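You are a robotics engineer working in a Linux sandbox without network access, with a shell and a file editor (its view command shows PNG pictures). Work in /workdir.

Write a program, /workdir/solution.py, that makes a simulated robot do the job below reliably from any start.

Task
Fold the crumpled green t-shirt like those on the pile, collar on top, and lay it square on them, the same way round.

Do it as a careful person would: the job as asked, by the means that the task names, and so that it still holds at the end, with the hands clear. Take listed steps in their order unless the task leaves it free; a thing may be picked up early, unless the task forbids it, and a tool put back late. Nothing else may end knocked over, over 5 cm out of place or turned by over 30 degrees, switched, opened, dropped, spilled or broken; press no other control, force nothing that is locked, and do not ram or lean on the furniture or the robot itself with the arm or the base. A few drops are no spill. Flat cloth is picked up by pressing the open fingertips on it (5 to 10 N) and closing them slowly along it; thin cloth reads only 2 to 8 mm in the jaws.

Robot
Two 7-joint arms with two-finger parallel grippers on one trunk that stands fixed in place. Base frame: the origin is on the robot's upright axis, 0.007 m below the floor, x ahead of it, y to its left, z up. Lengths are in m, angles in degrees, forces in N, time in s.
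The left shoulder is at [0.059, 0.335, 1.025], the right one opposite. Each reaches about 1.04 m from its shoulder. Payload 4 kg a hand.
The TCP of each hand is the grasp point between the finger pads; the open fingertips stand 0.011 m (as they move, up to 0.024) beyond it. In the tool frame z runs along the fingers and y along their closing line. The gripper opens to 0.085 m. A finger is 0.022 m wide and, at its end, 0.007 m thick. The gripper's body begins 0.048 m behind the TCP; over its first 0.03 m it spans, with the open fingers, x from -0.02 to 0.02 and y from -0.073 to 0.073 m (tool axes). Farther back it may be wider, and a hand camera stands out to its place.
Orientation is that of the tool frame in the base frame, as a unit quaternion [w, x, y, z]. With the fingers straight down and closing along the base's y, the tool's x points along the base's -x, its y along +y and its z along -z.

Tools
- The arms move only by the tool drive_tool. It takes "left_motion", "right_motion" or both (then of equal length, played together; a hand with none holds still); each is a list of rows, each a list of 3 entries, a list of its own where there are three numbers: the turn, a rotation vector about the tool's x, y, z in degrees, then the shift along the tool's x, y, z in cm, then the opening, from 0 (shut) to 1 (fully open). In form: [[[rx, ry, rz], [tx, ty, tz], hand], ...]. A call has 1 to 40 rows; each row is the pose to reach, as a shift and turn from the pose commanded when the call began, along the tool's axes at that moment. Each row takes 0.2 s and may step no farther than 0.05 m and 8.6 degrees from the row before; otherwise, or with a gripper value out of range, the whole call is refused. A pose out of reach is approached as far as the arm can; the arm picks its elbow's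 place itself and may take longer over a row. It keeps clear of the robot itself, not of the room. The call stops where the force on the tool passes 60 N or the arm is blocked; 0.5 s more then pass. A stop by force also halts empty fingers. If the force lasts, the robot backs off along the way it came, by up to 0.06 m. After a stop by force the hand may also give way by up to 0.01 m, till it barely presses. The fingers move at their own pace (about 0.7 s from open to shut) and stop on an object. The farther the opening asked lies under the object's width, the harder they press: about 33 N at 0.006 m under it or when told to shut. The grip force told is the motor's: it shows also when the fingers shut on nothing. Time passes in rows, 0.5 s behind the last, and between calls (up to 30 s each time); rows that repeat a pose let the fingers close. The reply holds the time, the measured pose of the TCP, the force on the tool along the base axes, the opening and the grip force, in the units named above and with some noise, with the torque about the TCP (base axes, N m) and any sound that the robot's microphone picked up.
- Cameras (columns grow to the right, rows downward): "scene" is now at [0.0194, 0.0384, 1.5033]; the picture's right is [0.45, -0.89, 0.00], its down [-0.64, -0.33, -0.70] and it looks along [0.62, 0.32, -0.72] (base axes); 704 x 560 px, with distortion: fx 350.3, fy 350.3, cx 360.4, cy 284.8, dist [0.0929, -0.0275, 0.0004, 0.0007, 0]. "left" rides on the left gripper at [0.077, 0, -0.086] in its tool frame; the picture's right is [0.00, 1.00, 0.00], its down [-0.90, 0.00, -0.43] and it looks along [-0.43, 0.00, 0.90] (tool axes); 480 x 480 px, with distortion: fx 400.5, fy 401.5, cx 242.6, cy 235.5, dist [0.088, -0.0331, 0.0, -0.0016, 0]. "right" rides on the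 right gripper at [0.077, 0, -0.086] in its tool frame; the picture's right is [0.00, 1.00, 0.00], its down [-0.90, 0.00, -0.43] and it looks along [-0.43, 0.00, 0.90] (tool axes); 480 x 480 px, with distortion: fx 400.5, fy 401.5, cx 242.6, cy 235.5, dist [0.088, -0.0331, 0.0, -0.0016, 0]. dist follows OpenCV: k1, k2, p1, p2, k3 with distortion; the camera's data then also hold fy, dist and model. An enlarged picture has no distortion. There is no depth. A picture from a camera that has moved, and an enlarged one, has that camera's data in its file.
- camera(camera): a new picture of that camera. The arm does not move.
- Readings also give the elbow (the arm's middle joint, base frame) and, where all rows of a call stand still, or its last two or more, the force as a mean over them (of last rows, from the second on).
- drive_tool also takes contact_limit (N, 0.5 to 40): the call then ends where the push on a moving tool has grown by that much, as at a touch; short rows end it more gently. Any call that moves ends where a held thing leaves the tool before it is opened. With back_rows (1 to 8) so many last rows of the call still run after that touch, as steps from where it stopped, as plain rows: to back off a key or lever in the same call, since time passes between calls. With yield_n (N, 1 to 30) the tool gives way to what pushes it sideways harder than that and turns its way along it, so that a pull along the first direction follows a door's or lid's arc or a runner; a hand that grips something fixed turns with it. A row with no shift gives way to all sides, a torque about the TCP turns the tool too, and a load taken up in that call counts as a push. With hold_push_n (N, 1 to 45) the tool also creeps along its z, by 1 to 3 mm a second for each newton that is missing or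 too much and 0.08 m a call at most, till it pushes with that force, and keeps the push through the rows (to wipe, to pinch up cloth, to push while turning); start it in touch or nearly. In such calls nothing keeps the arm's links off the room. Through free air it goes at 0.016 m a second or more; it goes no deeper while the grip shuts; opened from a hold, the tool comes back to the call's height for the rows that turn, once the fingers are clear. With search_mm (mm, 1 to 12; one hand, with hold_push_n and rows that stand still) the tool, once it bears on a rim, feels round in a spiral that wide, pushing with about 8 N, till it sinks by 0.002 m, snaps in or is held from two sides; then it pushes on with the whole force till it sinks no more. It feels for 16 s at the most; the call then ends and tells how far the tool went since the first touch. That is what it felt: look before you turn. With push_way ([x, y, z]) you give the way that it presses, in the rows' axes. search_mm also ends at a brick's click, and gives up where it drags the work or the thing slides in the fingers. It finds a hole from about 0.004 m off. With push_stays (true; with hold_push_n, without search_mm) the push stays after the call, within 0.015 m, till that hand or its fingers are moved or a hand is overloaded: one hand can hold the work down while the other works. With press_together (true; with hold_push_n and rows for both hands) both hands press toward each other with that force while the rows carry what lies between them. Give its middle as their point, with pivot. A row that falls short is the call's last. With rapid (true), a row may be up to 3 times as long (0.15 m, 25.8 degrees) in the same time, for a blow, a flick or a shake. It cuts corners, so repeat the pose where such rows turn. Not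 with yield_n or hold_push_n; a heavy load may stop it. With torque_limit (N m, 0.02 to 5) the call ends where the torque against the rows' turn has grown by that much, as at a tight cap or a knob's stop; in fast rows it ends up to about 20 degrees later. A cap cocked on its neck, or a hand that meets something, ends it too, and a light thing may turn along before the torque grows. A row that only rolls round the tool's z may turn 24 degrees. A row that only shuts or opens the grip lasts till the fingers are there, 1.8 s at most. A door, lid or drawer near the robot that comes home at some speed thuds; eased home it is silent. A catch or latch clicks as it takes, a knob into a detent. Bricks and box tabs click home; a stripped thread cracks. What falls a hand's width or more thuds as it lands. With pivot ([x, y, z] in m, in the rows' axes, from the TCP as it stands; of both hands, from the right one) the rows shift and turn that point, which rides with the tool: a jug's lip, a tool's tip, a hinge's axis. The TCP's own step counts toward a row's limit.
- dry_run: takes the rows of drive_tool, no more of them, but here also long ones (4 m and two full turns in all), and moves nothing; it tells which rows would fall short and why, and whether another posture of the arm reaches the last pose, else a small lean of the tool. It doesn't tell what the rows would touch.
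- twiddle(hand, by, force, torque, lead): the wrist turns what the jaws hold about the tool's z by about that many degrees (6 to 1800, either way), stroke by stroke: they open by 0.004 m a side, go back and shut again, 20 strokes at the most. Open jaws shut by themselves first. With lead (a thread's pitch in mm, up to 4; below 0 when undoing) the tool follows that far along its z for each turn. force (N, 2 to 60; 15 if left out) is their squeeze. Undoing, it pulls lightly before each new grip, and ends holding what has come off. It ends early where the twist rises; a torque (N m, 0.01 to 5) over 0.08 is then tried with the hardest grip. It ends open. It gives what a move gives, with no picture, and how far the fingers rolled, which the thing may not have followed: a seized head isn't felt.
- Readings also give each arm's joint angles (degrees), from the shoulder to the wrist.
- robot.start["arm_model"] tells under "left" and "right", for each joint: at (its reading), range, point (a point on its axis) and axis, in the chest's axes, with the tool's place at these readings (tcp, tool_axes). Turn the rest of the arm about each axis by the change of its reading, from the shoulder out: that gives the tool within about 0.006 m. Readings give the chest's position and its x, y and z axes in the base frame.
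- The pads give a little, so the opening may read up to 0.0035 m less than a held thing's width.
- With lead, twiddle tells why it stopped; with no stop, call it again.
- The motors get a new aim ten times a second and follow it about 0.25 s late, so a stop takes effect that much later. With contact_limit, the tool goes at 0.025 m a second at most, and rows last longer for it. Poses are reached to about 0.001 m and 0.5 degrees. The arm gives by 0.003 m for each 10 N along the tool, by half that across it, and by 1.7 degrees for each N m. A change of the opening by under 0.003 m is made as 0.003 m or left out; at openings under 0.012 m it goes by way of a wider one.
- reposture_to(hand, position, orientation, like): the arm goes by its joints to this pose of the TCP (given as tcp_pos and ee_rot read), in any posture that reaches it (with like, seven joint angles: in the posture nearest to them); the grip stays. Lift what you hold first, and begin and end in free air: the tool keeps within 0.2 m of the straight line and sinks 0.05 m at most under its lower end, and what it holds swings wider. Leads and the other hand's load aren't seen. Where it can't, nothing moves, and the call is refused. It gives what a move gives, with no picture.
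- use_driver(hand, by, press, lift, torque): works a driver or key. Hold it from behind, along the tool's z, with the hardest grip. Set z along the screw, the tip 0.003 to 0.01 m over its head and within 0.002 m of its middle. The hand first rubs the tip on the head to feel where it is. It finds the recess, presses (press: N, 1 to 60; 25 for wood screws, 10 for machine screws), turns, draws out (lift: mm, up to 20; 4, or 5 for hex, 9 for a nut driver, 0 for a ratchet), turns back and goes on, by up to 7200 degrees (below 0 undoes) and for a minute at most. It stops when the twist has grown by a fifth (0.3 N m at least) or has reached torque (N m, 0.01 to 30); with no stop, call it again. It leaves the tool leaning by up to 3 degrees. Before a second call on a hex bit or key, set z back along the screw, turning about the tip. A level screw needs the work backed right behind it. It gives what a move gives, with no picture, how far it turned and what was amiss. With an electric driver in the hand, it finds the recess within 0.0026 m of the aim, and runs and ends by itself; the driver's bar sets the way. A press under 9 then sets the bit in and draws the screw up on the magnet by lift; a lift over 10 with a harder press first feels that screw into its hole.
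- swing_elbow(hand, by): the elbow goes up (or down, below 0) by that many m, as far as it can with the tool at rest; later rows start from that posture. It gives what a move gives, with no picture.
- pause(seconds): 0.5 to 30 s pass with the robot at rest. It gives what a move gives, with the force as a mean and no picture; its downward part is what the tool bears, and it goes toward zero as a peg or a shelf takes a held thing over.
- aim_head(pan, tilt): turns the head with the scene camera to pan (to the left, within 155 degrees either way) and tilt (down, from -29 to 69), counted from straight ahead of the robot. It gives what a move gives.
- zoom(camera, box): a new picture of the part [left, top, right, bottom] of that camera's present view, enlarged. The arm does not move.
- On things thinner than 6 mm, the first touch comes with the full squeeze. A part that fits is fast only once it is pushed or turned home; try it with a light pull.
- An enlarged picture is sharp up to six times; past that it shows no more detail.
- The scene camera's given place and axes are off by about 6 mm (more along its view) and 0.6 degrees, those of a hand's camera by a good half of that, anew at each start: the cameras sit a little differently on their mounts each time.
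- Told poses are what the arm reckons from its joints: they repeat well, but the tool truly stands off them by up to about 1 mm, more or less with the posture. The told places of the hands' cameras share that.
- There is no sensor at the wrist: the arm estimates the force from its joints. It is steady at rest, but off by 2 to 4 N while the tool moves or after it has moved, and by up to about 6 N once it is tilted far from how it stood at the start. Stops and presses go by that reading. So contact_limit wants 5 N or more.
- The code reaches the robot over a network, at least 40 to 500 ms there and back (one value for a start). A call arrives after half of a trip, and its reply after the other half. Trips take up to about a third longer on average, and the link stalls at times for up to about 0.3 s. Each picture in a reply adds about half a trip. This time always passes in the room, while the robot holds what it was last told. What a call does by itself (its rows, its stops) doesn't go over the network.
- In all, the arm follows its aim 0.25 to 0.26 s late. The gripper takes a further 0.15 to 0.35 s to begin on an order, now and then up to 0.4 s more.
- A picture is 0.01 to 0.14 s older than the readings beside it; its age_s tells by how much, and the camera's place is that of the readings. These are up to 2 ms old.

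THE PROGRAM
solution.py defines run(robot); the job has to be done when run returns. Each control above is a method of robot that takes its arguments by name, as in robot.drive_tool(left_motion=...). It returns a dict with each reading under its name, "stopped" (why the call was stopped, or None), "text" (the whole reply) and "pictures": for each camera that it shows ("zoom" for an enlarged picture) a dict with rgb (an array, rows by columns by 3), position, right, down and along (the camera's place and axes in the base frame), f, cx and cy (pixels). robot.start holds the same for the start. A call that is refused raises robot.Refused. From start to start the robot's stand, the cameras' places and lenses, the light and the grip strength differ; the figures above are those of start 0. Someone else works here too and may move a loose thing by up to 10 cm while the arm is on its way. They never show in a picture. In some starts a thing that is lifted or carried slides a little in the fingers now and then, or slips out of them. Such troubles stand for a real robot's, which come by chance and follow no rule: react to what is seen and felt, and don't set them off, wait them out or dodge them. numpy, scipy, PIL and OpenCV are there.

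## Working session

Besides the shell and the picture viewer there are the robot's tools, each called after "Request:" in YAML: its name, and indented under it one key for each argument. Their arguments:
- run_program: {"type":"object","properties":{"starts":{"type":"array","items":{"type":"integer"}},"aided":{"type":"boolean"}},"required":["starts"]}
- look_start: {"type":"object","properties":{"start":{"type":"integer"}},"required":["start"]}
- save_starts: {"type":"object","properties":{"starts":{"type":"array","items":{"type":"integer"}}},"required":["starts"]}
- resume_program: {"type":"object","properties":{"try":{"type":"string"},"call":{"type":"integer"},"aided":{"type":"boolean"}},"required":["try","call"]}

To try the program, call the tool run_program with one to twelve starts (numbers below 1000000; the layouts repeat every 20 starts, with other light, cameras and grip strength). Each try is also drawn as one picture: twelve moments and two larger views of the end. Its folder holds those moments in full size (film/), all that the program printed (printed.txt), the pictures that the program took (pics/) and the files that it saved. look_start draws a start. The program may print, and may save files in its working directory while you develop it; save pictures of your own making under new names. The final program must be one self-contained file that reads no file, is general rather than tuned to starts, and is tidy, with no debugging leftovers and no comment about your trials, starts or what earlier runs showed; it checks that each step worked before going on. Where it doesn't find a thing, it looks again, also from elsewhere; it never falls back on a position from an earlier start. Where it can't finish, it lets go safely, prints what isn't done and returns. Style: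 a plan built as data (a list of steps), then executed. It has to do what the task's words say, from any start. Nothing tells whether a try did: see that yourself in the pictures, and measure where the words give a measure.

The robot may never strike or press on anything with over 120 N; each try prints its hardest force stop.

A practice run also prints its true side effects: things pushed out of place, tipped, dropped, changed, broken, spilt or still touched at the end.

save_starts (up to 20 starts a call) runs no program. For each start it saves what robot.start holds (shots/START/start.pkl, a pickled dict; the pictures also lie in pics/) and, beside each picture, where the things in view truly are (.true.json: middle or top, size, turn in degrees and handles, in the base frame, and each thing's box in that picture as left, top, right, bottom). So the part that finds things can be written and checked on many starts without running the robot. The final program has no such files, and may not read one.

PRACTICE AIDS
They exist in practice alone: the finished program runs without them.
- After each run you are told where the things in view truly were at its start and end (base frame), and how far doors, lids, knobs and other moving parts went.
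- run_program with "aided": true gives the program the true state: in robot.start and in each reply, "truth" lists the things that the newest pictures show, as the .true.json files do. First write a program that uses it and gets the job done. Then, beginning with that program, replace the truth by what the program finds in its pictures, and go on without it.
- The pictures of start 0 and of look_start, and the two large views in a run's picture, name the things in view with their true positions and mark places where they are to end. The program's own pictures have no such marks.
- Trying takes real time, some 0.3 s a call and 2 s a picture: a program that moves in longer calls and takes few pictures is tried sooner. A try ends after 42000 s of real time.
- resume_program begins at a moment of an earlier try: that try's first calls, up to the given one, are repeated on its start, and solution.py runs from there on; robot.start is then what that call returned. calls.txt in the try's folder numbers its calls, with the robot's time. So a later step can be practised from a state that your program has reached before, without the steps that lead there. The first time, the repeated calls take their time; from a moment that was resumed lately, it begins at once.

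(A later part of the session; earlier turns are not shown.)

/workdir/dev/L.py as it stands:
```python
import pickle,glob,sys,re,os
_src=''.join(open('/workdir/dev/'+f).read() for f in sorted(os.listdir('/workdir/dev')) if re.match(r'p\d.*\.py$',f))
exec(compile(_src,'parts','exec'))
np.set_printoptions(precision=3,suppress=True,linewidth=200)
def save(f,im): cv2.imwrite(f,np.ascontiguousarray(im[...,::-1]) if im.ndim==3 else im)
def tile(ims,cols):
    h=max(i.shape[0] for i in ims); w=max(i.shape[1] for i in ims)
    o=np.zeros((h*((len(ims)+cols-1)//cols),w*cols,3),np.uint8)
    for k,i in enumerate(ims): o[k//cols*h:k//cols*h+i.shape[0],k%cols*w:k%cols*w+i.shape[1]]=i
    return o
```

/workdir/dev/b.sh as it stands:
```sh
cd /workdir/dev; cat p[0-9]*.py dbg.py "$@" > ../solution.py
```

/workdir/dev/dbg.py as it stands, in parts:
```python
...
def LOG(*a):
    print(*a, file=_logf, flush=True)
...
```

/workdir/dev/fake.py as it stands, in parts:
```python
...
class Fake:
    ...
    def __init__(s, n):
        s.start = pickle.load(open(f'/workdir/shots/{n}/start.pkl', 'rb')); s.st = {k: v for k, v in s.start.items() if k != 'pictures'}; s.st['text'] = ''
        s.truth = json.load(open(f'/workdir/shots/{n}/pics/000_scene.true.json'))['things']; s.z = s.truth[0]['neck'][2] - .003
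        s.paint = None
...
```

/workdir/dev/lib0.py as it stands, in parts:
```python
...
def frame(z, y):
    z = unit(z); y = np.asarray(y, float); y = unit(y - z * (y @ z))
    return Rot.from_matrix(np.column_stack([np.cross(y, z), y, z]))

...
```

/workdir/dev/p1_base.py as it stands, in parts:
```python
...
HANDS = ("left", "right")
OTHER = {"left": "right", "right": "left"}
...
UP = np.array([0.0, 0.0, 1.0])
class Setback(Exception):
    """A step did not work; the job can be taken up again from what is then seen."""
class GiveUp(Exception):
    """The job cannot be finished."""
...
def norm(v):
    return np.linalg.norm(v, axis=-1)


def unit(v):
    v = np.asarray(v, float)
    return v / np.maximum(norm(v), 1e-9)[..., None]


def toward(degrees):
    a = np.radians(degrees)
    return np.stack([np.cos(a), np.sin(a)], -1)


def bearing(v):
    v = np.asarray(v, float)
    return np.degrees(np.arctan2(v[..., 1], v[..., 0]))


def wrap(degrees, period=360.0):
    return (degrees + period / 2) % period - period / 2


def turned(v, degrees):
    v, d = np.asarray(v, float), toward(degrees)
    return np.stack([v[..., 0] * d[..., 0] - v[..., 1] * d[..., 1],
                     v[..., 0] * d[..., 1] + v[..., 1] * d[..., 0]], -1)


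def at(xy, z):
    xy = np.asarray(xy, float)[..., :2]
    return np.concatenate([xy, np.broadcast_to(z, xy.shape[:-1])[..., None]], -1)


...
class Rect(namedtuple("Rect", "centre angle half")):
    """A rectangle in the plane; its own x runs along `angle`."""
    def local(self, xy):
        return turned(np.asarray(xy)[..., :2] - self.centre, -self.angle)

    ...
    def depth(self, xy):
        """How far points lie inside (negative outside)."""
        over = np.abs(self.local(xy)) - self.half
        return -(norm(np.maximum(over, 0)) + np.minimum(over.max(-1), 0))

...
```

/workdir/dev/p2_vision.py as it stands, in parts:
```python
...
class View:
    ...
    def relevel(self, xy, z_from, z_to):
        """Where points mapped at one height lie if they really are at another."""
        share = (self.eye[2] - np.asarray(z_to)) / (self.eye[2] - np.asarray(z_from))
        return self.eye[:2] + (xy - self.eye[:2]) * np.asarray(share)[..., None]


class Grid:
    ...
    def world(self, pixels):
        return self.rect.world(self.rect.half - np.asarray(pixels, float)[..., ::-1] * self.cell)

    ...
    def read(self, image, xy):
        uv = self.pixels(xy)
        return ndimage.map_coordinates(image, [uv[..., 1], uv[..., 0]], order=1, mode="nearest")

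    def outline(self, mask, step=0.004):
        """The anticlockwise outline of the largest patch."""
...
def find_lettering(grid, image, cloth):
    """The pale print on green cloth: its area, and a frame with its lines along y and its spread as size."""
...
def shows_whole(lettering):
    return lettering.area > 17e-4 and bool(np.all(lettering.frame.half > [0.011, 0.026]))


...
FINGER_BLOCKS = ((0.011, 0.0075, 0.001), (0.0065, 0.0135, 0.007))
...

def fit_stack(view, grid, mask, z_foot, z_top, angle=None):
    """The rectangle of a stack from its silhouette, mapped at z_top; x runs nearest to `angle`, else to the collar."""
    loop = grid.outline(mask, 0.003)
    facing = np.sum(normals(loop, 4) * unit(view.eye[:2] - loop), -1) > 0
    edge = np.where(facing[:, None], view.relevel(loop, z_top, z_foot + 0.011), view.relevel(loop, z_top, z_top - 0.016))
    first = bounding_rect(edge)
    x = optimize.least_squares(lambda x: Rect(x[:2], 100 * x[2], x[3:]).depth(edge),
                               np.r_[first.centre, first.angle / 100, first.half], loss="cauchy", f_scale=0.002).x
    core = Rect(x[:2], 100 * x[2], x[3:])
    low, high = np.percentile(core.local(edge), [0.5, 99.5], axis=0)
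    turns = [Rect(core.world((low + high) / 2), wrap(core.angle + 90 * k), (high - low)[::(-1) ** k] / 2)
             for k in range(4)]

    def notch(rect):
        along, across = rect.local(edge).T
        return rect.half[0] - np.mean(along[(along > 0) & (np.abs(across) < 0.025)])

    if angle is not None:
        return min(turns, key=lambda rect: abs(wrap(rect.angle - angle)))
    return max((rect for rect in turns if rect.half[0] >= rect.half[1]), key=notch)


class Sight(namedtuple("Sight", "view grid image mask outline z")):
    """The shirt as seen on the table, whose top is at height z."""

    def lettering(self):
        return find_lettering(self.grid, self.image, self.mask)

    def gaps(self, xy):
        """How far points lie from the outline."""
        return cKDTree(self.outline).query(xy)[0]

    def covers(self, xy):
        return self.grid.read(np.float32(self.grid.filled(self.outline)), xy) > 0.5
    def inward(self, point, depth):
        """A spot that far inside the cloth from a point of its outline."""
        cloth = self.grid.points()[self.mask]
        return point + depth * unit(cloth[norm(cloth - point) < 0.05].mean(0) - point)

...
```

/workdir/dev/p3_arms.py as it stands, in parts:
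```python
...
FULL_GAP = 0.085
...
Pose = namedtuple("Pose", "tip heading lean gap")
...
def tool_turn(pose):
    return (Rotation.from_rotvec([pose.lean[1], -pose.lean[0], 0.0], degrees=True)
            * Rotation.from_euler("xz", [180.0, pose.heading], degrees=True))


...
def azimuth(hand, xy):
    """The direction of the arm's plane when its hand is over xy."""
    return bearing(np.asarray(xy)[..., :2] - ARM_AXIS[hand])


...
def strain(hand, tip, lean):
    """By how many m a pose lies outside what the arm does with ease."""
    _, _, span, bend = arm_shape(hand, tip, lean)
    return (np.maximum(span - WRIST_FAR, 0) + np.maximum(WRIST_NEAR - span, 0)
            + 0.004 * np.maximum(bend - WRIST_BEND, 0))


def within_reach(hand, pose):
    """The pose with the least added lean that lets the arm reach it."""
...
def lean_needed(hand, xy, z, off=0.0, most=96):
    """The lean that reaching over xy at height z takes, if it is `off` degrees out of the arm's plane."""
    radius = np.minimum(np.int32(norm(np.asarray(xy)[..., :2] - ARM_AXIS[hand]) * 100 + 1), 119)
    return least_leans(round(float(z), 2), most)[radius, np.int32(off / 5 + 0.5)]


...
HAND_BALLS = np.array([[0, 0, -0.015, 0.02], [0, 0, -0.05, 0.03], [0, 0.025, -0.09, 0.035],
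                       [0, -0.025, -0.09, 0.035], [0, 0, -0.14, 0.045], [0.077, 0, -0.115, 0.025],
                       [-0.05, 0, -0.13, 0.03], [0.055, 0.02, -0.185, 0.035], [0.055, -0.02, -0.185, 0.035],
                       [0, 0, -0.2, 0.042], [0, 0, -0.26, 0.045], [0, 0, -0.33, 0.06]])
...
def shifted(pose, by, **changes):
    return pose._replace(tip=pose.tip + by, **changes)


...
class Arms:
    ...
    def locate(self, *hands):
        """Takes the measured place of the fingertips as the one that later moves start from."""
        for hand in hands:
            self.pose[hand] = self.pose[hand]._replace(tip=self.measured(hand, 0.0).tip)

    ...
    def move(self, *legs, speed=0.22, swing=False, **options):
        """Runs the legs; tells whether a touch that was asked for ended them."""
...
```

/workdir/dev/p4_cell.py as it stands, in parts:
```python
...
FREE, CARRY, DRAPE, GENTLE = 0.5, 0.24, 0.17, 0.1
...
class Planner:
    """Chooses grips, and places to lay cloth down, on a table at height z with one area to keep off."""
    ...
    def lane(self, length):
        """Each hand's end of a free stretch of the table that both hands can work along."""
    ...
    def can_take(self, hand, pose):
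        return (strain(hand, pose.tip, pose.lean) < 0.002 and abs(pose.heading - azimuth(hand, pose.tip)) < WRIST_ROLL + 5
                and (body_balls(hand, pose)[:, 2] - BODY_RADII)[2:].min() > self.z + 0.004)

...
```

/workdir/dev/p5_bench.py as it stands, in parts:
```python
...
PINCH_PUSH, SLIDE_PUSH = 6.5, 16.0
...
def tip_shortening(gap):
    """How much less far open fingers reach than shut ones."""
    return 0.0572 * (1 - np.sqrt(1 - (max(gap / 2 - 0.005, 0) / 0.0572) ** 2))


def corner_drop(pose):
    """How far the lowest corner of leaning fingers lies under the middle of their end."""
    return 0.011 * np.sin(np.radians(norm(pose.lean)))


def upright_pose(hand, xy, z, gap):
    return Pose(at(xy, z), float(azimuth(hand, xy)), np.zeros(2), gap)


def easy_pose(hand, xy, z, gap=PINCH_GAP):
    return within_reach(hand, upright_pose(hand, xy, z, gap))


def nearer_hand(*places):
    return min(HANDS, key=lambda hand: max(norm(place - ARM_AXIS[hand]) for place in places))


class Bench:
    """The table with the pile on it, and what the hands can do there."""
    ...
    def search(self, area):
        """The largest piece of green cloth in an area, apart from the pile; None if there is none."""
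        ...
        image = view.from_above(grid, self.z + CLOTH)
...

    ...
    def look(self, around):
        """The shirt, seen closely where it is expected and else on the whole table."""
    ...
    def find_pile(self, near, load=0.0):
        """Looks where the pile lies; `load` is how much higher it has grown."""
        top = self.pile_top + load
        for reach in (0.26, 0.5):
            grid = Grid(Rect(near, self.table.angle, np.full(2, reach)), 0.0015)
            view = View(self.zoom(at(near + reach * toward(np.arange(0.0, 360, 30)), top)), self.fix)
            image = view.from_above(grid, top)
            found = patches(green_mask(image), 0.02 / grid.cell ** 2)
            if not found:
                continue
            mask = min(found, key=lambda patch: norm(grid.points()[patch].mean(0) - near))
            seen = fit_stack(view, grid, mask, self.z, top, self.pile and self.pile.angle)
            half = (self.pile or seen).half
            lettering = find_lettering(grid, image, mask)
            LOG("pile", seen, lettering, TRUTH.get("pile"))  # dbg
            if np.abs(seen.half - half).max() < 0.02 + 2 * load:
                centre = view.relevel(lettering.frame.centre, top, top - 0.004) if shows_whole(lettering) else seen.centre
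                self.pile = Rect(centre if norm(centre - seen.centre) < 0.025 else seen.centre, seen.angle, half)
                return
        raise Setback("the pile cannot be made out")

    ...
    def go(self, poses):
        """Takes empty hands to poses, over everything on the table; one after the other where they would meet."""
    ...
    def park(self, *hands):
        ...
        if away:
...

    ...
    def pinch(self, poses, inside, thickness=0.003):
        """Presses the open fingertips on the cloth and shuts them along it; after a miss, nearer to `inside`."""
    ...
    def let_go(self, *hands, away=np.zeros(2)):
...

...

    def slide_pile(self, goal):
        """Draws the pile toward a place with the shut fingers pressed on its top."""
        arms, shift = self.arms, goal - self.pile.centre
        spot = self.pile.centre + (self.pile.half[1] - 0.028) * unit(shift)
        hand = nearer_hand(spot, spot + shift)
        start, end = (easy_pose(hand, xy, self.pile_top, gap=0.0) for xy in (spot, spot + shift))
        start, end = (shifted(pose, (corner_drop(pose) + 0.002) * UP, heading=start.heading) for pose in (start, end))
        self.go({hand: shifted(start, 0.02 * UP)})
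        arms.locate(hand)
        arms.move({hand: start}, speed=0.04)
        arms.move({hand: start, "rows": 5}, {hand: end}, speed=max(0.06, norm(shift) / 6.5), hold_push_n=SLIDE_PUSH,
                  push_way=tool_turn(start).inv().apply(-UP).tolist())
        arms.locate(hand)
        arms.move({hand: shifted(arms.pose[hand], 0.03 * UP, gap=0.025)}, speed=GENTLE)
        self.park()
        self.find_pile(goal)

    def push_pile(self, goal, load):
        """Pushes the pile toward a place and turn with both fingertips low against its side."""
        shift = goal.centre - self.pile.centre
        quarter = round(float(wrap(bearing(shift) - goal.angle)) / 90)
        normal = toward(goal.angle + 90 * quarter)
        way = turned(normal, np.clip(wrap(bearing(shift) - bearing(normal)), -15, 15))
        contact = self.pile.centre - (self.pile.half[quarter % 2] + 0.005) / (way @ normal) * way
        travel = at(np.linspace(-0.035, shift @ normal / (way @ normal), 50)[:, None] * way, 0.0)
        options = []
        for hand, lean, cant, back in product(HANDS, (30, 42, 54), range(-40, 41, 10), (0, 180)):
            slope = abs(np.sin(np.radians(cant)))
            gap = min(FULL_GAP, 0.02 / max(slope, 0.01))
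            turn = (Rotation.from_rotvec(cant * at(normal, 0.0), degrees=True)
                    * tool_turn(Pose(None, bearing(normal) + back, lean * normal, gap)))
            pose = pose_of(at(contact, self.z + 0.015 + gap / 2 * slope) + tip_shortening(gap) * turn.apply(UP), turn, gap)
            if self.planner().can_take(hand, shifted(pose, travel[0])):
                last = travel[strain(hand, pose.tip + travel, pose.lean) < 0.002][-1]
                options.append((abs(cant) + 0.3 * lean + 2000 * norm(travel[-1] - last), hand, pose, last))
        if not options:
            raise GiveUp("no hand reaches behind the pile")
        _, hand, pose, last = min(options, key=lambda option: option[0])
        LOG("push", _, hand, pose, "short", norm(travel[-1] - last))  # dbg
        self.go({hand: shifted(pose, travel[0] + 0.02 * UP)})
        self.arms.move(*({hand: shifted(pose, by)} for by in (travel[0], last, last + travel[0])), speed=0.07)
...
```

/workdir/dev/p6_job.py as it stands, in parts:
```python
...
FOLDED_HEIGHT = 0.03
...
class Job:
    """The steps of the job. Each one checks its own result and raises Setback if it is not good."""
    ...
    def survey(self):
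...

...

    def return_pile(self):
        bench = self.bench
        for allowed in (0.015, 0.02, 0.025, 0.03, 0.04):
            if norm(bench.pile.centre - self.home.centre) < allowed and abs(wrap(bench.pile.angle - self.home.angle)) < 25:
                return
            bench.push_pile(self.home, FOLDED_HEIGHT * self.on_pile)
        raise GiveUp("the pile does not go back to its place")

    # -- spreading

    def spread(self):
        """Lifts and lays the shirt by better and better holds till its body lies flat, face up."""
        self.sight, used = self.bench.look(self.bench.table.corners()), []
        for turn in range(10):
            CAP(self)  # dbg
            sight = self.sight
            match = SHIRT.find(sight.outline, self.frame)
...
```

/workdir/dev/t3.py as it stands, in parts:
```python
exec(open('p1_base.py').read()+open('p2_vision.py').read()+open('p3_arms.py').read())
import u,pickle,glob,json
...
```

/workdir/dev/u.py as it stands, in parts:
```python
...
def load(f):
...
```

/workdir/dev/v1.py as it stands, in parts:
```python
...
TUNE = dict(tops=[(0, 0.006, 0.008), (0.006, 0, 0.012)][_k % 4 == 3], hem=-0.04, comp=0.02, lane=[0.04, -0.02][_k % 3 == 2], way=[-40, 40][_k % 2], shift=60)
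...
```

```bash
cd /workdir/dev; mkdir -p old/013; cp p*.py old/013/; python - <<'E'
s=open('p2_vision.py').read()
s=s.replace('''def fit_stack(view, grid, mask, z_foot, z_top, angle=None):
    """The rectangle of a stack from its silhouette, mapped at z_top; x runs nearest to `angle`, else to the collar."""
    loop = grid.outline(mask, 0.003)
''','''def fit_stack(view, loop, z_foot, z_top):
    """The rectangle of a stack of shirts, with x toward the collars, from its silhouette as mapped at z_top."""
''')
s=s.replace('''    if angle is not None:
        return min(turns, key=lambda rect: abs(wrap(rect.angle - angle)))
    return max((rect for rect in turns if rect.half[0] >= rect.half[1]), key=notch)
''','''    return max((rect for rect in turns if rect.half[0] >= rect.half[1]), key=notch)


def track_stack(view, loop, z_foot, z_top, stack):
    """Where a stack of known size has got to, and by how much its silhouette misses that."""
    def misfit(x):
        edges = view.relevel(loop[:, None], z_top, np.linspace(z_foot + 0.008, x[3], 12))
        return Rect(x[:2], 100 * x[2], stack.half - 0.004).depth(edges).max(1)

    middle = view.relevel(loop.mean(0), z_top, (z_foot + z_top) / 2)
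    fit = min((optimize.least_squares(misfit, np.r_[middle, (stack.angle + turn) / 100, z_top - 0.015],
                                      loss="cauchy", f_scale=0.005) for turn in (0, 20, -20)), key=lambda fit: fit.cost)
    return Rect(fit.x[:2], 100 * fit.x[2], stack.half), float(np.median(np.abs(fit.fun)))
''')
open('p2_vision.py','w').write(s)

s=open('p5_bench.py').read()
old=s[s.index('            seen = fit_stack('):s.index('        raise Setback("the pile cannot be made out")')]
new='''            loop, lettering = grid.outline(mask, 0.003), find_lettering(grid, image, mask)
            seen, miss = track_stack(view, loop, self.z, top, self.pile or fit_stack(view, loop, self.z, top))
            LOG("pile", seen, lettering, TRUTH.get("pile")); LOG("miss %.4f" % miss)  # dbg
            if miss < 0.008:
                printed = shows_whole(lettering) and not load
                self.pile = seen._replace(centre=view.relevel(lettering.frame.centre, top, top - 0.007)) if printed else seen
                return
'''
s=s.replace(old,new)
s=s[:s.index('    def slide_pile')]+'''    def slide_pile(self, goal):
        """Draws the pile toward a place with the shut fingers pressed on its top, a little ahead of its middle."""
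        arms, shift = self.arms, goal - self.pile.centre
        spot = self.pile.centre + TUNE["ahead"] * unit(shift)
        hand = nearer_hand(spot, spot + shift)
        start, end = (easy_pose(hand, xy, self.pile_top, gap=0.0) for xy in (spot, spot + shift))
        heel = 0.008 * unit(start.lean)
        start, end = (within_reach(hand, shifted(pose, at(heel, corner_drop(pose) + 0.002), heading=start.heading))
                      for pose in (start, end))
        self.go({hand: shifted(start, 0.02 * UP)})
        arms.locate(hand)
        arms.move({hand: start}, speed=0.04)
        arms.move({hand: start, "rows": 5}, {hand: end}, speed=max(0.06, norm(shift) / 6.5), hold_push_n=SLIDE_PUSH,
                  push_way=tool_turn(start).inv().apply(-UP).tolist())
        arms.locate(hand)
        arms.move({hand: shifted(arms.pose[hand], 0.03 * UP, gap=0.025)}, speed=GENTLE)
        self.park()
        self.find_pile(goal)

    def pushing_poses(self, contact, normal, height):
        """Poses that touch only the foot of a stack's side, whose inward normal is given, with the height of the touch.

        Where both fingers can touch, they are open; else they are shut."""
        ends = np.array([[x, y, -back] for wide, thick, back in FINGER_BLOCKS for x in (-wide, wide) for y in (-thick, thick)])
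        for lean, aside, roll in product(TUNE["leans"], range(-75, 76, 15), range(0, 360, 30)):
            gap = FULL_GAP if aside == 0 and roll % 180 == 0 else 0.0
            pose = Pose(None, bearing(normal) + aside + roll, lean * turned(normal, aside), gap)
            turn = tool_turn(pose)
            corners = turn.apply(ends - tip_shortening(gap) * UP)
            first = corners[np.argmax(corners[:, :2] @ normal - 0.01 * corners[:, 2])]
            tip = at(contact - first[:2] * (gap == 0) - (first[:2] @ normal) * normal * (gap > 0),
                     self.z + 0.003 - corners[:, 2].min())
            balls = tip + turn.apply(HAND_BALLS[1:, :3]) - at(contact, self.z + height)
            space = norm(np.maximum(np.column_stack([-balls[:, :2] @ normal, balls[:, 2]]), 0)) - HAND_BALLS[1:, 3]
            if gap > 0 or space.min() > -0.004:
                yield pose._replace(tip=tip), tip[2] + first[2] - self.z

    def push_pile(self, goal, load):
        """Pushes the pile by its lowest shirt toward a place and turn. Shut fingers do so only for a short stroke."""
        pile, planner = self.pile, self.planner()
        shift = goal.centre - pile.centre
        quarter = round(float(wrap(bearing(shift) - goal.angle)) / 90)
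        normal = toward(goal.angle + 90 * quarter)
        way = turned(normal, np.clip(wrap(bearing(shift) - bearing(normal)), -15, 15))
        length = shift @ normal / (way @ normal)
        contact = pile.centre - (pile.half[quarter % 2] + TUNE["skin"]) / (way @ toward(pile.angle + 90 * quarter)) * way
        steering = at(turned(way, -90.0) * np.clip(0.002 * wrap(goal.angle - pile.angle), -0.03, 0.03), 0.0)
        options = []
        for (pose, touch), hand in product(self.pushing_poses(contact, normal, self.pile_top + load - self.z), HANDS):
            arm = azimuth(hand, contact)
            pose = shifted(pose, steering * (pose.gap == 0), heading=arm + wrap(pose.heading - arm))
            travel = np.linspace(-0.035, length if pose.gap else min(length, 0.07), 50)
            stroke = max(travel[strain(hand, pose.tip + at(np.outer(travel, way), 0.0), pose.lean) < 0.002], default=0.0)
            if stroke > 0.008 and planner.can_take(hand, shifted(pose, at(travel[0] * way, 0.0))):
                options.append((5 * abs(touch - TUNE["touch"]) - min(stroke, 0.09) - TUNE["both"] * (pose.gap > 0), hand, pose, stroke, touch))
        if not options:
            return False
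        _, hand, pose, stroke, touch = min(options, key=lambda option: option[0])
        LOG("push", hand, "lean %.0f aside %.0f roll %.0f gap %.2f touch %.4f stroke %.3f of %.3f" % (norm(pose.lean), wrap(bearing(pose.lean) - bearing(normal)), wrap(pose.heading - bearing(pose.lean)), pose.gap, touch, stroke, length))  # dbg
        self.go({hand: shifted(pose, at(-0.035 * way, 0.02))})
        self.arms.locate(hand)
        self.arms.move(*({hand: shifted(pose, at(far * way, 0.0))} for far in (-0.035, stroke, stroke - 0.035)), speed=0.07)
        self.park()
        self.find_pile(pile.centre + stroke * way, load)
        return True


'''
open('p5_bench.py','w').write(s)
s=open('p6_job.py').read()
old=s[s.index('    def return_pile'):s.index('    # -- spreading')]
new='''    def return_pile(self):
        bench = self.bench

        def within(distance):
            return norm(bench.pile.centre - self.home.centre) < distance and abs(wrap(bench.pile.angle - self.home.angle)) < 20

        for _ in range(10):
            if within(0.018) or not bench.push_pile(self.home, FOLDED_HEIGHT * self.on_pile):
                break
        if not within(0.04):
            raise GiveUp("the pile does not go back to its place")

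'''
open('p6_job.py','w').write(s.replace(old,new))
E
cat > t16.py <<'E'
from L import *
import json,time,L
L.TUNE=dict(leans=range(20,57,6),skin=0.0,touch=0.011,both=0.02); out=[]; L.LOG=lambda *a: out.append(' '.join(a[1:]).replace('lean ','').replace('aside ','').replace('roll ','').replace(' gap','').replace(' touch','').replace(' stroke',''))
for n in sys.argv[1:]:
    tr=json.load(open(f'/workdir/shots/{n}/pics/000_scene.true.json'))['things'][0]; k=np.array(tr['corners']); a=float(bearing(k[0]-k[2]))-65.8; T=Rect(np.array(tr['centre'][:2]),a,None)
    b=Bench.__new__(Bench); b.z=tr['neck'][2]-.003; b.pile_top=b.z+.04; b.table=Rect(T.world([.0975,.024]),a,np.array([.3125,.631])); home=Rect(T.world([-.018,-.373]),a+1.5,np.array([.111,.092]))
    b.pile=home._replace(centre=home.world([-.03,.22])); b.go=b.park=lambda *a:None
    class A: locate=move=lambda *a,**k:None
    b.arms=A(); b.find_pile=lambda near,load: setattr(b,'pile',b.pile._replace(centre=near)); out.clear(); t=time.time()
    while norm(b.pile.centre-home.centre)>.018 and b.push_pile(home,.03): pass
    print(n,'left %.3f'%norm(b.pile.centre-home.centre),len(out),'t%.1f'%(time.time()-t),out[0],'|',out[-1] if len(out)>1 else '')
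E
python t16.py 0 1 3 4 6 7 8 9 12 14 15 16 17 18 19 27 34 36 47 107 108 1009
```

```text
0 left 0.001 2 t0.7 left 20 0 0 0.09 0.0105 0.191 of 0.222 | left 26 0 0 0.09 0.0126 0.030 of 0.031
1 left 0.000 1 t0.4 right 20 0 0 0.09 0.0105 0.222 of 0.222 | 
3 left 0.000 1 t0.4 left 20 0 0 0.09 0.0105 0.222 of 0.222 | 
4 left 0.000 2 t0.7 left 20 0 0 0.09 0.0105 0.201 of 0.222 | left 26 0 0 0.09 0.0126 0.021 of 0.021
6 left 0.001 2 t0.7 left 20 0 0 0.09 0.0105 0.191 of 0.222 | left 26 0 -0 0.09 0.0126 0.030 of 0.031
7 left 0.000 3 t0.9 left 32 0 0 0.09 0.0147 0.101 of 0.222 | right 44 60 120 0.00 0.0106 0.051 of 0.051
8 left 0.005 1 t0.4 left 20 0 0 0.09 0.0105 0.217 of 0.222 | 
9 left 0.005 1 t0.4 left 20 0 0 0.09 0.0105 0.217 of 0.222 | 
12 left 0.005 1 t0.4 left 20 0 0 0.09 0.0105 0.217 of 0.222 | 
14 left 0.000 1 t0.4 right 20 0 0 0.09 0.0105 0.222 of 0.222 | 
15 left 0.012 3 t0.8 left 32 30 90 0.00 0.0109 0.070 of 0.222 | right 32 30 90 0.00 0.0109 0.070 of 0.082
16 left 0.005 2 t0.7 left 20 0 0 0.09 0.0105 0.138 of 0.222 | left 38 0 0 0.09 0.0165 0.079 of 0.084
17 left 0.010 1 t0.4 left 20 0 0 0.09 0.0105 0.212 of 0.222 | 
18 left 0.000 2 t0.7 left 20 0 0 0.09 0.0105 0.201 of 0.222 | left 26 0 0 0.09 0.0126 0.021 of 0.021
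19 left 0.000 3 t1.0 left 26 0 0 0.09 0.0126 0.101 of 0.222 | right 20 0 0 0.09 0.0105 0.051 of 0.051
27 left 0.000 1 t0.4 left 20 0 0 0.09 0.0105 0.222 of 0.222 | 
34 left 0.000 1 t0.4 right 20 0 0 0.09 0.0105 0.222 of 0.222 | 
36 left 0.000 1 t0.4 right 20 0 0 0.09 0.0105 0.222 of 0.222 | 
47 left 0.000 1 t0.4 right 20 0 0 0.09 0.0105 0.222 of 0.222 | 
107 left 0.000 3 t1.0 left 32 0 0 0.09 0.0147 0.101 of 0.222 | right 44 60 120 0.00 0.0106 0.051 of 0.051
108 left 0.000 1 t0.4 right 20 0 0 0.09 0.0105 0.222 of 0.222 | 
1009 left 0.000 1 t0.4 right 20 0 0 0.09 0.0105 0.222 of 0.222 | 
```

```bash
cd /workdir/dev; cat > e8.py <<'E'

TUNE = dict(leans=range(20, 57, 6), skin=0.0, touch=0.011, both=0.02, ahead=0.04)
def _run(robot):
    job = Job(robot); job.survey(); b = job.bench
    s = b.look(b.table.corners()); T = job.home
    spot = s.inward(s.outline[np.argmin(T.local(s.outline) @ [0.5, 1])], 0.02)
    b.pinch({"left": easy_pose("left", spot, b.z)}, s.outline.mean(0))
    b.arms.move({"left": shifted(b.arms.pose["left"], 0.1 * UP)}, {"left": upright_pose("left", T.world([0.03, 0.72]), b.z + 0.1, 0.0)}, {"left": upright_pose("left", T.world([0.03, 0.78]), b.z + 0.05, 0.0)})
    b.let_go("left"); b.park()
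    for k, (ahead, leans, both) in enumerate([(0.04, range(20, 57, 6), 0.02), (0.025, range(32, 57, 6), 0.05), (0.04, range(20, 57, 6), -0.2)]):
        TUNE.update(ahead=ahead, leans=leans, both=both)
        b.slide_pile(T.world([-0.03, 0.2]))
        job.return_pile()
E
sh b.sh e8.py
```

```text
(no output)
```

Request:
run_program:
  starts: [0,3,7,15,5,16,19,4,8,9]
  aided: true

```text
start 0: the program ran to its end; ended at 186 s after 70 calls; force stops 0; side effects: none; picture: runs/014_start0/film.png
truly, at the start (base frame, m): green t-shirt middle [0.694, 0.309, 0.777], its own corners (two of the hem, then the upper outer ends) [[0.662, 0.291, 0.749], [0.626, 0.337, 0.749], [0.641, 0.298, 0.77], [0.717, 0.335, 0.749]], the middle of its top edge [0.67, 0.377, 0.75], 21% lying open
truly, at the end (base frame, m): green t-shirt middle [0.434, 0.55, 0.774], its own corners (two of the hem, then the upper outer ends) [[0.506, 0.463, 0.749], [0.433, 0.511, 0.749], [0.393, 0.479, 0.748], [0.567, 0.532, 0.748]], the middle of its top edge [0.444, 0.564, 0.749], 23% lying open; juice bottle middle [0.031, 0.833, 0.795], turned -42.0 degrees

start 3: the program ran to its end; ended at 170 s after 62 calls; force stops 0; side effects: none; picture: runs/014_start3/film.png
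truly, at the start (base frame, m): green t-shirt middle [0.668, 0.363, 0.776], its own corners (two of the hem, then the upper outer ends) [[0.637, 0.343, 0.747], [0.598, 0.387, 0.748], [0.615, 0.349, 0.769], [0.689, 0.39, 0.747]], the middle of its top edge [0.64, 0.429, 0.748], 21% lying open
truly, at the end (base frame, m): green t-shirt middle [0.411, 0.595, 0.77], its own corners (two of the hem, then the upper outer ends) [[0.485, 0.513, 0.748], [0.414, 0.547, 0.747], [0.396, 0.51, 0.751], [0.542, 0.59, 0.747]], the middle of its top edge [0.399, 0.604, 0.747], 23% lying open; juice bottle middle [-0.023, 0.851, 0.794], turned -39.0 degrees

start 7: the program ran to its end; ended at 72 s after 27 calls; force stops 1, the hardest at 60 N; side effects: ts pile is still touched; picture: runs/014_start7/film.png
truly, at the start (base frame, m): green t-shirt middle [0.804, 0.162, 0.762], its own corners (two of the hem, then the upper outer ends) [[0.77, 0.148, 0.734], [0.74, 0.199, 0.734], [0.75, 0.158, 0.755], [0.831, 0.184, 0.734]], the middle of its top edge [0.789, 0.232, 0.735], 21% lying open
truly, at the end (base frame, m): green t-shirt middle [0.567, 0.439, 0.758], its own corners (two of the hem, then the upper outer ends) [[0.57, 0.342, 0.734], [0.562, 0.395, 0.734], [0.543, 0.369, 0.743], [0.673, 0.406, 0.735]], the middle of its top edge [0.54, 0.438, 0.734], 24% lying open; folded green t-shirt middle [1.032, -0.135, 0.761], turned -49.0 degrees; folded green t-shirt middle [1.045, -0.134, 0.742], turned -51.0 degrees; juice bottle middle [0.214, 0.767, 0.78], turned -50.0 degrees
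CRASH Setback('a move was stopped: stopped in row 4 (right hand): the force on the tool passed its limit a

start 15: the program ran to its end; ended at 215 s after 78 calls; force stops 0; side effects: none; picture: runs/014_start15/film.png
truly, at the start (base frame, m): green t-shirt middle [0.844, -0.001, 0.765], its own corners (two of the hem, then the upper outer ends) [[0.809, 0.008, 0.737], [0.814, 0.067, 0.737], [0.798, 0.028, 0.759], [0.879, 0.002, 0.737]], the middle of its top edge [0.873, 0.065, 0.738], 21% lying open
truly, at the end (base frame, m): green t-shirt middle [0.826, 0.351, 0.762], its own corners (two of the hem, then the upper outer ends) [[0.77, 0.247, 0.738], [0.786, 0.333, 0.737], [0.743, 0.334, 0.737], [0.908, 0.231, 0.737]], the middle of its top edge [0.832, 0.359, 0.737], 24% lying open; pepper packet middle [0.271, -0.779, 0.791], turned 2.0 degrees; salt packet middle [0.265, -0.776, 0.787], turned 7.0 degrees; pepper packet middle [0.265, -0.784, 0.783], turned 7.0 degrees; packet caddy middle [0.267, -0.78, 0.786], turned 4.0 degrees

start 5: the program ran to its end; ended at 187 s after 66 calls; force stops 0; side effects: none; picture: runs/014_start5/film.png
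truly, at the start (base frame, m): green t-shirt middle [0.711, -0.272, 0.763], its own corners (two of the hem, then the upper outer ends) [[0.676, -0.261, 0.734], [0.685, -0.203, 0.735], [0.667, -0.24, 0.756], [0.746, -0.272, 0.735]], the middle of its top edge [0.744, -0.208, 0.736], 21% lying open
truly, at the end (base frame, m): green t-shirt middle [0.708, 0.09, 0.755], its own corners (two of the hem, then the upper outer ends) [[0.635, 0.018, 0.735], [0.696, 0.069, 0.735], [0.635, 0.097, 0.734], [0.779, -0.034, 0.734]], the middle of its top edge [0.727, 0.1, 0.735], 25% lying open; egg rest middle [0.569, 0.64, 0.738], turned -90.0 degrees

start 16: the program ran to its end; ended at 189 s after 70 calls; force stops 0; side effects: none; picture: runs/014_start16/film.png
truly, at the start (base frame, m): green t-shirt middle [0.744, 0.254, 0.773], its own corners (two of the hem, then the upper outer ends) [[0.71, 0.24, 0.745], [0.68, 0.291, 0.745], [0.69, 0.25, 0.767], [0.77, 0.276, 0.745]], the middle of its top edge [0.729, 0.324, 0.746], 21% lying open
truly, at the end (base frame, m): green t-shirt middle [0.533, 0.527, 0.769], its own corners (two of the hem, then the upper outer ends) [[0.543, 0.431, 0.745], [0.53, 0.49, 0.745], [0.477, 0.471, 0.745], [0.668, 0.495, 0.745]], the middle of its top edge [0.547, 0.536, 0.745], 23% lying open; egg rest middle [0.051, 0.864, 0.749], turned -50.0 degrees

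start 19: the program ran to its end; ended at 195 s after 74 calls; force stops 0; side effects: none; picture: runs/014_start19/film.png
truly, at the start (base frame, m): green t-shirt middle [0.759, 0.028, 0.778], its own corners (two of the hem, then the upper outer ends) [[0.723, 0.036, 0.75], [0.728, 0.095, 0.75], [0.712, 0.056, 0.771], [0.793, 0.03, 0.75]], the middle of its top edge [0.787, 0.094, 0.751], 21% lying open
truly, at the end (base frame, m): green t-shirt middle [0.754, 0.371, 0.773], its own corners (two of the hem, then the upper outer ends) [[0.753, 0.248, 0.75], [0.722, 0.337, 0.75], [0.681, 0.325, 0.763], [0.839, 0.276, 0.752]], the middle of its top edge [0.753, 0.384, 0.749], 23% lying open; pepper packet middle [0.19, -0.754, 0.804], turned 3.0 degrees; salt packet middle [0.184, -0.751, 0.8], turned 7.0 degrees; pepper packet middle [0.184, -0.759, 0.796], turned 7.0 degrees; packet caddy middle [0.185, -0.755, 0.798], turned 4.0 degrees; salt packet middle [0.19, -0.758, 0.792], turned 6.0 degrees; croissant middle [0.336, -0.929, 0.802]

start 4: the program ran to its end; ended at 195 s after 70 calls; force stops 0; side effects: none; picture: runs/014_start4/film.png
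truly, at the start (base frame, m): green t-shirt middle [0.689, 0.334, 0.762], its own corners (two of the hem, then the upper outer ends) [[0.657, 0.316, 0.733], [0.62, 0.362, 0.733], [0.635, 0.323, 0.755], [0.712, 0.36, 0.733]], the middle of its top edge [0.664, 0.402, 0.734], 21% lying open
truly, at the end (base frame, m): green t-shirt middle [0.439, 0.573, 0.758], its own corners (two of the hem, then the upper outer ends) [[0.488, 0.469, 0.733], [0.435, 0.53, 0.733], [0.404, 0.5, 0.733], [0.576, 0.559, 0.733]], the middle of its top edge [0.437, 0.588, 0.733], 23% lying open

start 8: the program ran to its end; ended at 195 s after 70 calls; force stops 0; side effects: none; picture: runs/014_start8/film.png
truly, at the start (base frame, m): green t-shirt middle [0.669, 0.342, 0.773], its own corners (two of the hem, then the upper outer ends) [[0.638, 0.322, 0.745], [0.599, 0.366, 0.745], [0.616, 0.328, 0.766], [0.69, 0.369, 0.745]], the middle of its top edge [0.64, 0.408, 0.746], 21% lying open
truly, at the end (base frame, m): green t-shirt middle [0.391, 0.568, 0.77], its own corners (two of the hem, then the upper outer ends) [[0.432, 0.503, 0.763], [0.396, 0.524, 0.745], [0.37, 0.494, 0.744], [0.501, 0.554, 0.746]], the middle of its top edge [0.399, 0.59, 0.745], 20% lying open; juice bottle middle [-0.025, 0.825, 0.791], turned -39.0 degrees

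start 9: the program ran to its end; ended at 166 s after 62 calls; force stops 0; side effects: none; picture: runs/014_start9/film.png
truly, at the start (base frame, m): green t-shirt middle [0.669, 0.337, 0.767], its own corners (two of the hem, then the upper outer ends) [[0.637, 0.318, 0.739], [0.599, 0.363, 0.739], [0.616, 0.324, 0.761], [0.691, 0.363, 0.739]], the middle of its top edge [0.642, 0.404, 0.74], 21% lying open
truly, at the end (base frame, m): green t-shirt middle [0.389, 0.565, 0.764], its own corners (two of the hem, then the upper outer ends) [[0.437, 0.501, 0.754], [0.395, 0.531, 0.739], [0.354, 0.498, 0.739], [0.532, 0.552, 0.739]], the middle of its top edge [0.395, 0.582, 0.739], 20% lying open; juice bottle middle [-0.012, 0.839, 0.786], turned -41.0 degrees
```

```bash
cd /workdir/dev; cat > pl.py <<'E'
import sys,re,numpy as np
for s in sys.argv[2:]:
    last=None; L=open(f'/workdir/runs/{sys.argv[1]}_start{s}/log.txt').read().split('\n'); t0=None; out=[]
    for i,l in enumerate(L):
        if 'push_way' in l: F=eval(re.search(r'F (\[.*?\])',L[i+1])[1]); out.append('| SLIDE mu%.2f'%(np.hypot(*F[:2])/F[2]))
        if l.startswith('push'): w=l.split(); out.append('| %s%s'%('P' if w[9]!='0.00' else 'p',w[3]))
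        if l.startswith('final'): out.append('| FOLD')
        if l.startswith('pile') and '[([' in l:
            t=sorted(eval(l[l.index('[(['):]),key=lambda x:-x[0][2])
            if len(t)<2 or (last and np.abs(np.subtract(t[0][0],last[0][0])).max()<.002): continue
            last=t; first=t0 is None; t0=t0 or t; a=np.radians(t0[0][1]); R=np.array([[np.cos(a),np.sin(a),0],[-np.sin(a),np.cos(a),0]])
            f=lambda v:'%d,%d'%tuple(np.round(1000*R@v))
            if not first: out.append('%s%+.0f (%s%+.0f)'%(f(np.subtract(t[0][0],t0[0][0])),t[0][1]-t0[0][1],f(np.subtract(t[1][0],t[0][0])),t[1][1]-t[0][1]))
    print(s,' '.join(out))
E
python pl.py 014 0 3 7 15 5 16 19 4 8 9
```

```text
0 | SLIDE mu0.88 -24,198-1 (11,-9-2) | P20 -10,43-2 (11,-9-2) | P26 -5,15-2 (10,-8-2) | SLIDE mu0.33 -25,200-2 (11,-9-2) | P32 -7,15-4 (10,-10-1) | SLIDE mu0.71 -24,197-4 (10,-10-1) | p32 -14,143+1 (14,-5-1) | p32 -7,86+3 (14,-2-2) | p32 -2,28+3 (13,0-1) | p32 0,14+3 (13,0-1)
3 | SLIDE mu0.56 -23,199+0 (10,-8-3) | P20 -9,15-3 (10,-9-2) | SLIDE mu0.50 -24,200-3 (10,-9-2) | P32 -7,6-2 (15,2+1) | SLIDE mu0.61 -23,197-1 (15,2+0) | p32 -14,132+1 (16,4+0) | p32 -7,68+2 (16,4+0) | p32 -2,5+2 (16,4+0)Traceback (most recent call last):
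  File "/workdir/dev/pl.py", line 5, in <module>
    if 'push_way' in l: F=eval(re.search(r'F (\[.*?\])',L[i+1])[1]); out.append('| SLIDE mu%.2f'%(np.hypot(*F[:2])/F[2]))
                               ~~~~~~~~~~~~~~~~~~~~~~~~~~~~~~~~^^^
TypeError: 'NoneType' object is not subscriptable
```

```bash
cd /workdir/dev; sed -i "s/if 'push_way' in l:/if l.startswith('#') and 'push_way' in l:/" pl.py; python pl.py 014 15 5 16 19 4 8 9; grep -v truth ../runs/014_start7/log.txt | grep -A14 "^#25" | cut -c1-220; grep -B5 -A2 push_way ../runs/014_start0/log.txt | head -8 | cut -c1-150;  grep -B5 -A2 push_way ../runs/013_start7/log.txt | head -8 | cut -c1-150; grep -h "^miss" ../runs/014*/log.txt | sort | tail -3
```

```text
15 | SLIDE mu0.50 -29,188+3 (14,-5-2) | p32 -22,125+2 (13,-4-2) | p32 -12,63+3 (13,-3-3) | p32 -3,8+2 (13,-3-2) | SLIDE mu0.45 -28,193+4 (14,-2-3) | p32 -21,133+4 (14,-2-3) | p32 -13,71+3 (14,-2-2) | p32 -4,10+3 (14,-3-3) | SLIDE mu0.42 -28,191+4 (14,-2-2) | p32 -22,128+3 (14,-3-3) | p32 -12,67+2 (13,-4-2) | p32 -1,6+3 (14,-2-2)
5 | SLIDE mu0.51 -22,196-1 (11,-9-3) | P20 -6,11-3 (11,-8-2) | SLIDE mu0.52 -23,196-3 (12,-8-2) | P32 -6,10-3 (12,-9-2) | SLIDE mu0.60 -24,201-3 (11,-9-2) | p32 -14,145+0 (13,-6-2) | p32 -5,85+3 (15,-3-2) | p32 -2,26+3 (15,-3-2) | p32 -1,10+3 (15,-2-2)
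16 | SLIDE mu0.49 -28,192+4 (13,-3-2) | P20 -24,97-2 (10,-9-2) | P38 -8,9-3 (10,-5+0) | SLIDE mu0.44 -28,194+0 (13,-1+0) | P32 -15,38-4 (11,-6+0) | P38 -7,9-3 (10,-5-1) | SLIDE mu0.43 -26,195+0 (12,-1-1) | p32 -17,135+1 (14,-1+0) | p32 -10,74+2 (14,0-1) | p32 -2,12+2 (13,0+0)
19 | SLIDE mu0.45 -22,197+1 (10,-8-3) | P32 -18,112-2 (11,-9-3) | P20 -4,5-2 (11,-9-2) | SLIDE mu0.42 -22,197-2 (10,-9-2) | P32 -17,110-3 (10,-9-2) | P56 -6,38-4 (9,1+0) | p32 4,0-1 (9,3+0) | SLIDE mu0.55 -24,196-2 (9,2+0) | p32 -12,127+2 (12,6+0) | p32 -5,58+3 (11,6-1) | p32 0,0+2 (11,5+0)
4 | SLIDE mu0.71 -24,197+1 (11,-8-3) | P20 -12,32-3 (11,-10-2) | P26 -9,8-3 (11,-9-2) | SLIDE mu0.69 -24,201-2 (11,-11-2) | P32 -6,7-3 (11,-9-2) | SLIDE mu0.36 -27,196-1 (11,-9-2) | p32 -18,139+2 (14,-5-2) | p32 -11,79+2 (14,-4-2) | p32 -1,18+2 (13,-2-1) | p32 0,8+2 (13,-2-2)
8 | SLIDE mu0.38 -20,199+9 (14,0-3) | P20 -18,18-2 (11,-8-2) | P20 -15,11-2 (12,-9-2) | P32 -8,10+0 (11,-6-3) | SLIDE mu0.49 -29,198+1 (11,-6-3) | P32 -11,8-2 (11,-8-2) | SLIDE mu0.38 -27,197-2 (10,-8-3) | p32 -16,139+0 (11,-6-2) | p32 -7,80+2 (13,-4-2) | p32 -1,18+2 (14,-2-2)
9 | SLIDE mu0.56 -21,201+0 (11,-7-2) | P20 -7,16-2 (11,-9-2) | SLIDE mu0.47 -27,199-2 (11,-9-2) | P32 -9,7-2 (14,1+0) | SLIDE mu0.39 -26,199-2 (14,1+0) | p32 -16,135+1 (16,4+0) | p32 -9,71+1 (16,3+0) | p32 -1,6+1 (16,4+1)
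#25 t=69 drive_tool rows 14 real 3 sim 3.7 {'rapid': True} 
      r [ 1.007 -0.109  0.803] hd 13 ln 50 w 0.0000 F [-0.4, -1.0, -1.4] g 16.0 j [12, 80, -7, 26, 10, 24, -4]
      err mm {'l': array([ -4.,  -1., -10.]), 'r': array([-2.,  1.,  0.])}
#26 t=70 drive_tool rows 3 real 1 sim 1.3  
      r [ 1.008 -0.11   0.783] hd 13 ln 50 w 0.0000 F [-1.3, -1.2, -1.7] g 16.2 j [12, 82, -7, 25, 10, 23, -4]
      err mm {'l': array([ -4.,  -1., -10.]), 'r': array([ 0., -1., -0.])}
#27 t=72 drive_tool rows 22 real 3 sim 1.6 {'hold_push_n': 16.0, 'push_way': [-0.77162458338772, -6.938893903907228e-17, 0.636078220277764]} stopped in row 4 (right hand): the force on the tool passed its limit 
      r [ 1.009 -0.11   0.778] hd 13 ln 51 w 0.0000 F [-1.1, -0.5, 0.5] g 10.0 j [12, 82, -7, 25, 10, 22, -4]
      > stops so far: 1, the hardest at 60 N
Traceback (most recent call last):
  File "solution.py", line 1791, in run
    _run(robot)
    ~~~~^^^^^^^
  File "solution.py", line 1805, in _run
    b.slide_pile(T.world([-0.03, 0.2]))
#25 t=66 drive_tool rows 14 real 4 sim 3.5 {'rapid': True} 
      l [0.924 0.064 0.811] hd -17 ln 35 w 0.0000 F [1.2, 0.5, 1.3] g 25.9 j [15, 74, -12, 28, 14, 44, -5]
      err mm {'l': array([-2., -0., -6.]), 'r': array([0., 0., 2.])}
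#26 t=67 drive_tool rows 2 real 1 sim 1.2  
      l [0.924 0.064 0.797] hd -17 ln 34 w 0.0000 F [3.0, -0.8, 2.3] g 25.6 j [15, 76, -12, 26, 14, 45, -4]
#27 t=72 drive_tool rows 22 real 9 sim 5.1 {'hold_push_n': 16.0, 'push_way': [-0.5664062369248329, -5.551115123125783e-17, 0.8241261886220158]} 
      l [0.763 0.174 0.783] hd -17 ln 1 w 0.0000 F [6.7, -3.1, 8.4] g 22.5 j [10, 73, -12, 25, 12, 82, 2]
      err mm {'l': array([ 5., -3., -8.]), 'r': array([0., 0., 2.])}
      r [ 0.982 -0.094  0.791] hd 15 ln 45 w 0.0000 F [-0.5, -1.4, -1.5] g 16.2 j [14, 79, 0, 26, 0, 31, 0]
      err mm {'l': array([-3., -2., -6.]), 'r': array([ 1., -1., -9.])}
#70 t=214 drive_tool rows 2 real 1 sim 1.2  
      r [ 0.981 -0.094  0.781] hd 15 ln 45 w 0.0000 F [-2.2, -1.9, 1.9] g 16.3 j [14, 79, 0, 26, 0, 30, 0]
      err mm {'l': array([-3., -2., -6.]), 'r': array([-0., -1.,  2.])}
#71 t=220 drive_tool rows 27 real 12 sim 6.3 {'hold_push_n': 16.0, 'push_way': [-0.700909264299851, -8.326672684688674e-17, 0.7132504491541817]} 
      r [0.801 0.069 0.771] hd 14 ln 22 w 0.0000 F [6.8, -6.2, 15.3] g 16.1 j [29, 75, 2, 26, -1, 57, -14]
      err mm {'l': array([-3., -2., -6.]), 'r': array([11., -4., -4.])}
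miss 0.0038
miss 0.0039
miss 0.0040
```

```bash
cd /workdir/dev; grep -v truth ../runs/013_start15/log.txt | grep -m1 -B5 "^SETBACK" | cut -c1-250;  grep -v truth ../runs/013_start15/log.txt | grep -B16 "^SETBACK a move" | grep -v err | cut -c1-130; cat > t17.py <<'E'
from L import *
import json
def stand(n):
    tr=json.load(open(f'/workdir/shots/{n}/pics/000_scene.true.json'))['things'][0]; k=np.array(tr['corners']); a=float(bearing(k[0]-k[2]))-65.8; T=Rect(np.array(tr['centre'][:2]),a,None)
    return T,Planner(Rect(T.world([.0975,.024]),a,np.array([.3125,.631])),tr['neck'][2]-.003,Rect(T.world([-.018,-.373]),a+1.5,np.array([.111,.092])))
if __name__=='__main__':
  for n in sys.argv[1:]:
    T,P=stand(n); l=P.lane(.54); print(n,*[(h[0],T.local(l[h]).round(2).tolist(),int(lean_needed(h,l[h],P.z)),int(lean_needed(h,l[OTHER[h]],P.z+.6))) for h in HANDS])
E
python t17.py 0 3 12 1 7 14 15 16 19 27; python - <<'E'
import pickle,glob,sys
sys.path.insert(0,'.')
from t17 import *
for n in (0,3,12,7,15,1):
    T,P=stand(n); B=pickle.load(open(glob.glob(f'/workdir/runs/013_start{n}/k*_bench.pkl')[0],'rb')); print(n,T.local(Rect(*B['table']).corners()).round(2).tolist())
E
```

```text
#24 t=60 drive_tool rows 3 real 104 sim 6.1 {'hold_push_n': 6.5} 
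      r [0.758 0.022 0.74 ] hd 27 ln 11 w 0.0044 F [-0.9, -0.2, 6.4] g 11.8 j [24, 77, -13, 24, 13, 68, -3]
      err mm {'l': array([-1., -1., -1.]), 'r': array([ 3., -1.,  2.])}
#25 t=66 drive_tool rows 40 real 78 sim 5.8 {'rapid': True} 
      r [0.733 0.437 1.338] hd 49 ln 104 w 0.0039 F [-0.7, -2.8, -0.8] g 11.5 j [48, 70, -5, 4, 18, 2, -12]
SETBACK row 1 steps farther than a row can; nothing moved
#69 t=192 drive_tool rows 3 real 18 sim 2.1  
      l [0.886 0.169 0.745] hd -59 ln 39 w 0.0304 F [1.6, -0.4, 3.0] g 0.0 j [-7, 83, -32, 26, -4, 55, 68]
      r [ 0.863 -0.123  0.745] hd 61 ln 33 w 0.0299 F [-1.1, -1.2, 0.2] g 0.0 j [1, 80, -17, 24, -14, 59, 65]
#70 t=198 drive_tool rows 3 real 79 sim 6.1 {'hold_push_n': 6.5} 
      l [0.888 0.165 0.744] hd -59 ln 39 w 0.0028 F [0.1, 2.1, 6.9] g 6.7 j [-7, 84, -32, 24, -4, 56, 68]
      r [ 0.868 -0.117  0.743] hd 61 ln 33 w 0.0021 F [-0.8, -1.8, 6.4] g 5.8 j [2, 82, -16, 21, -14, 60, 65]
#71 t=204 drive_tool rows 18 real 57 sim 5.4  
      l [0.93  0.362 0.962] hd -54 ln 34 w 0.0023 F [0.1, -2.2, -1.7] g 5.2 j [-5, 62, -13, 26, 13, 58, 53]
      r [0.929 0.076 0.956] hd 66 ln 51 w 0.0016 F [0.2, 0.7, -1.3] g 3.9 j [25, 67, -2, 27, 2, 35, 40]
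#72 t=204 zoom rows 0 real 2 sim 0.0  
#73 t=208 drive_tool rows 17 real 41 sim 4.5  stopped in row 17 (right hand): the held thing left the tool; the comm
      l [0.685 0.362 0.745] hd -54 ln 25 w 0.0028 F [1.9, 0.0, 2.3] g 6.2 j [-8, 48, -6, 98, 17, 9, 42]
      r [0.683 0.075 0.74 ] hd 66 ln 25 w 0.0007 F [-0.3, 2.2, -1.6] g 0.1 j [45, 62, 12, 63, 10, 37, 18]
SETBACK a move was stopped: stopped in row 17 (right hand): the held thing left the tool; the commanded pose is now the measured o
0 ('l', [0.05, 0.33], 0, 51) ('r', [-0.11, -0.18], 21, 500)
3 ('l', [0.01, 0.19], 0, 60) ('r', [-0.19, -0.32], 18, 81)
12 ('l', [0.03, 0.19], 0, 60) ('r', [-0.17, -0.32], 24, 93)
1 ('l', [-0.08, 0.5], 0, 72) ('r', [-0.06, -0.03], 0, 54)
7 ('l', [-0.03, 0.4], 0, 63) ('r', [-0.07, -0.13], 24, 75)
14 ('l', [-0.07, 0.44], 0, 54) ('r', [-0.07, -0.09], 0, 78)
15 ('l', [-0.07, 0.38], 0, 69) ('r', [-0.07, -0.15], 6, 93)
16 ('l', [0.04, 0.36], 0, 54) ('r', [-0.1, -0.17], 18, 500)
19 ('l', [-0.07, 0.4], 0, 57) ('r', [-0.07, -0.13], 0, 90)
27 ('l', [-0.08, 0.0], 0, 75) ('r', [-0.14, -0.53], 21, 63)
0 [[0.41, 0.65], [-0.21, 0.66], [-0.22, -0.59], [0.4, -0.6]]
3 [[0.4, 0.6], [-0.21, 0.6], [-0.21, -0.6], [0.41, -0.6]]
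12 [[0.4, 0.6], [-0.21, 0.6], [-0.21, -0.6], [0.4, -0.6]]
7 [[0.4, 0.65], [-0.2, 0.65], [-0.21, -0.59], [0.39, -0.59]]
15 [[0.41, 0.66], [-0.22, 0.66], [-0.22, -0.6], [0.41, -0.6]]
1 [[0.41, 0.65], [-0.2, 0.65], [-0.22, -0.59], [0.39, -0.6]]
```

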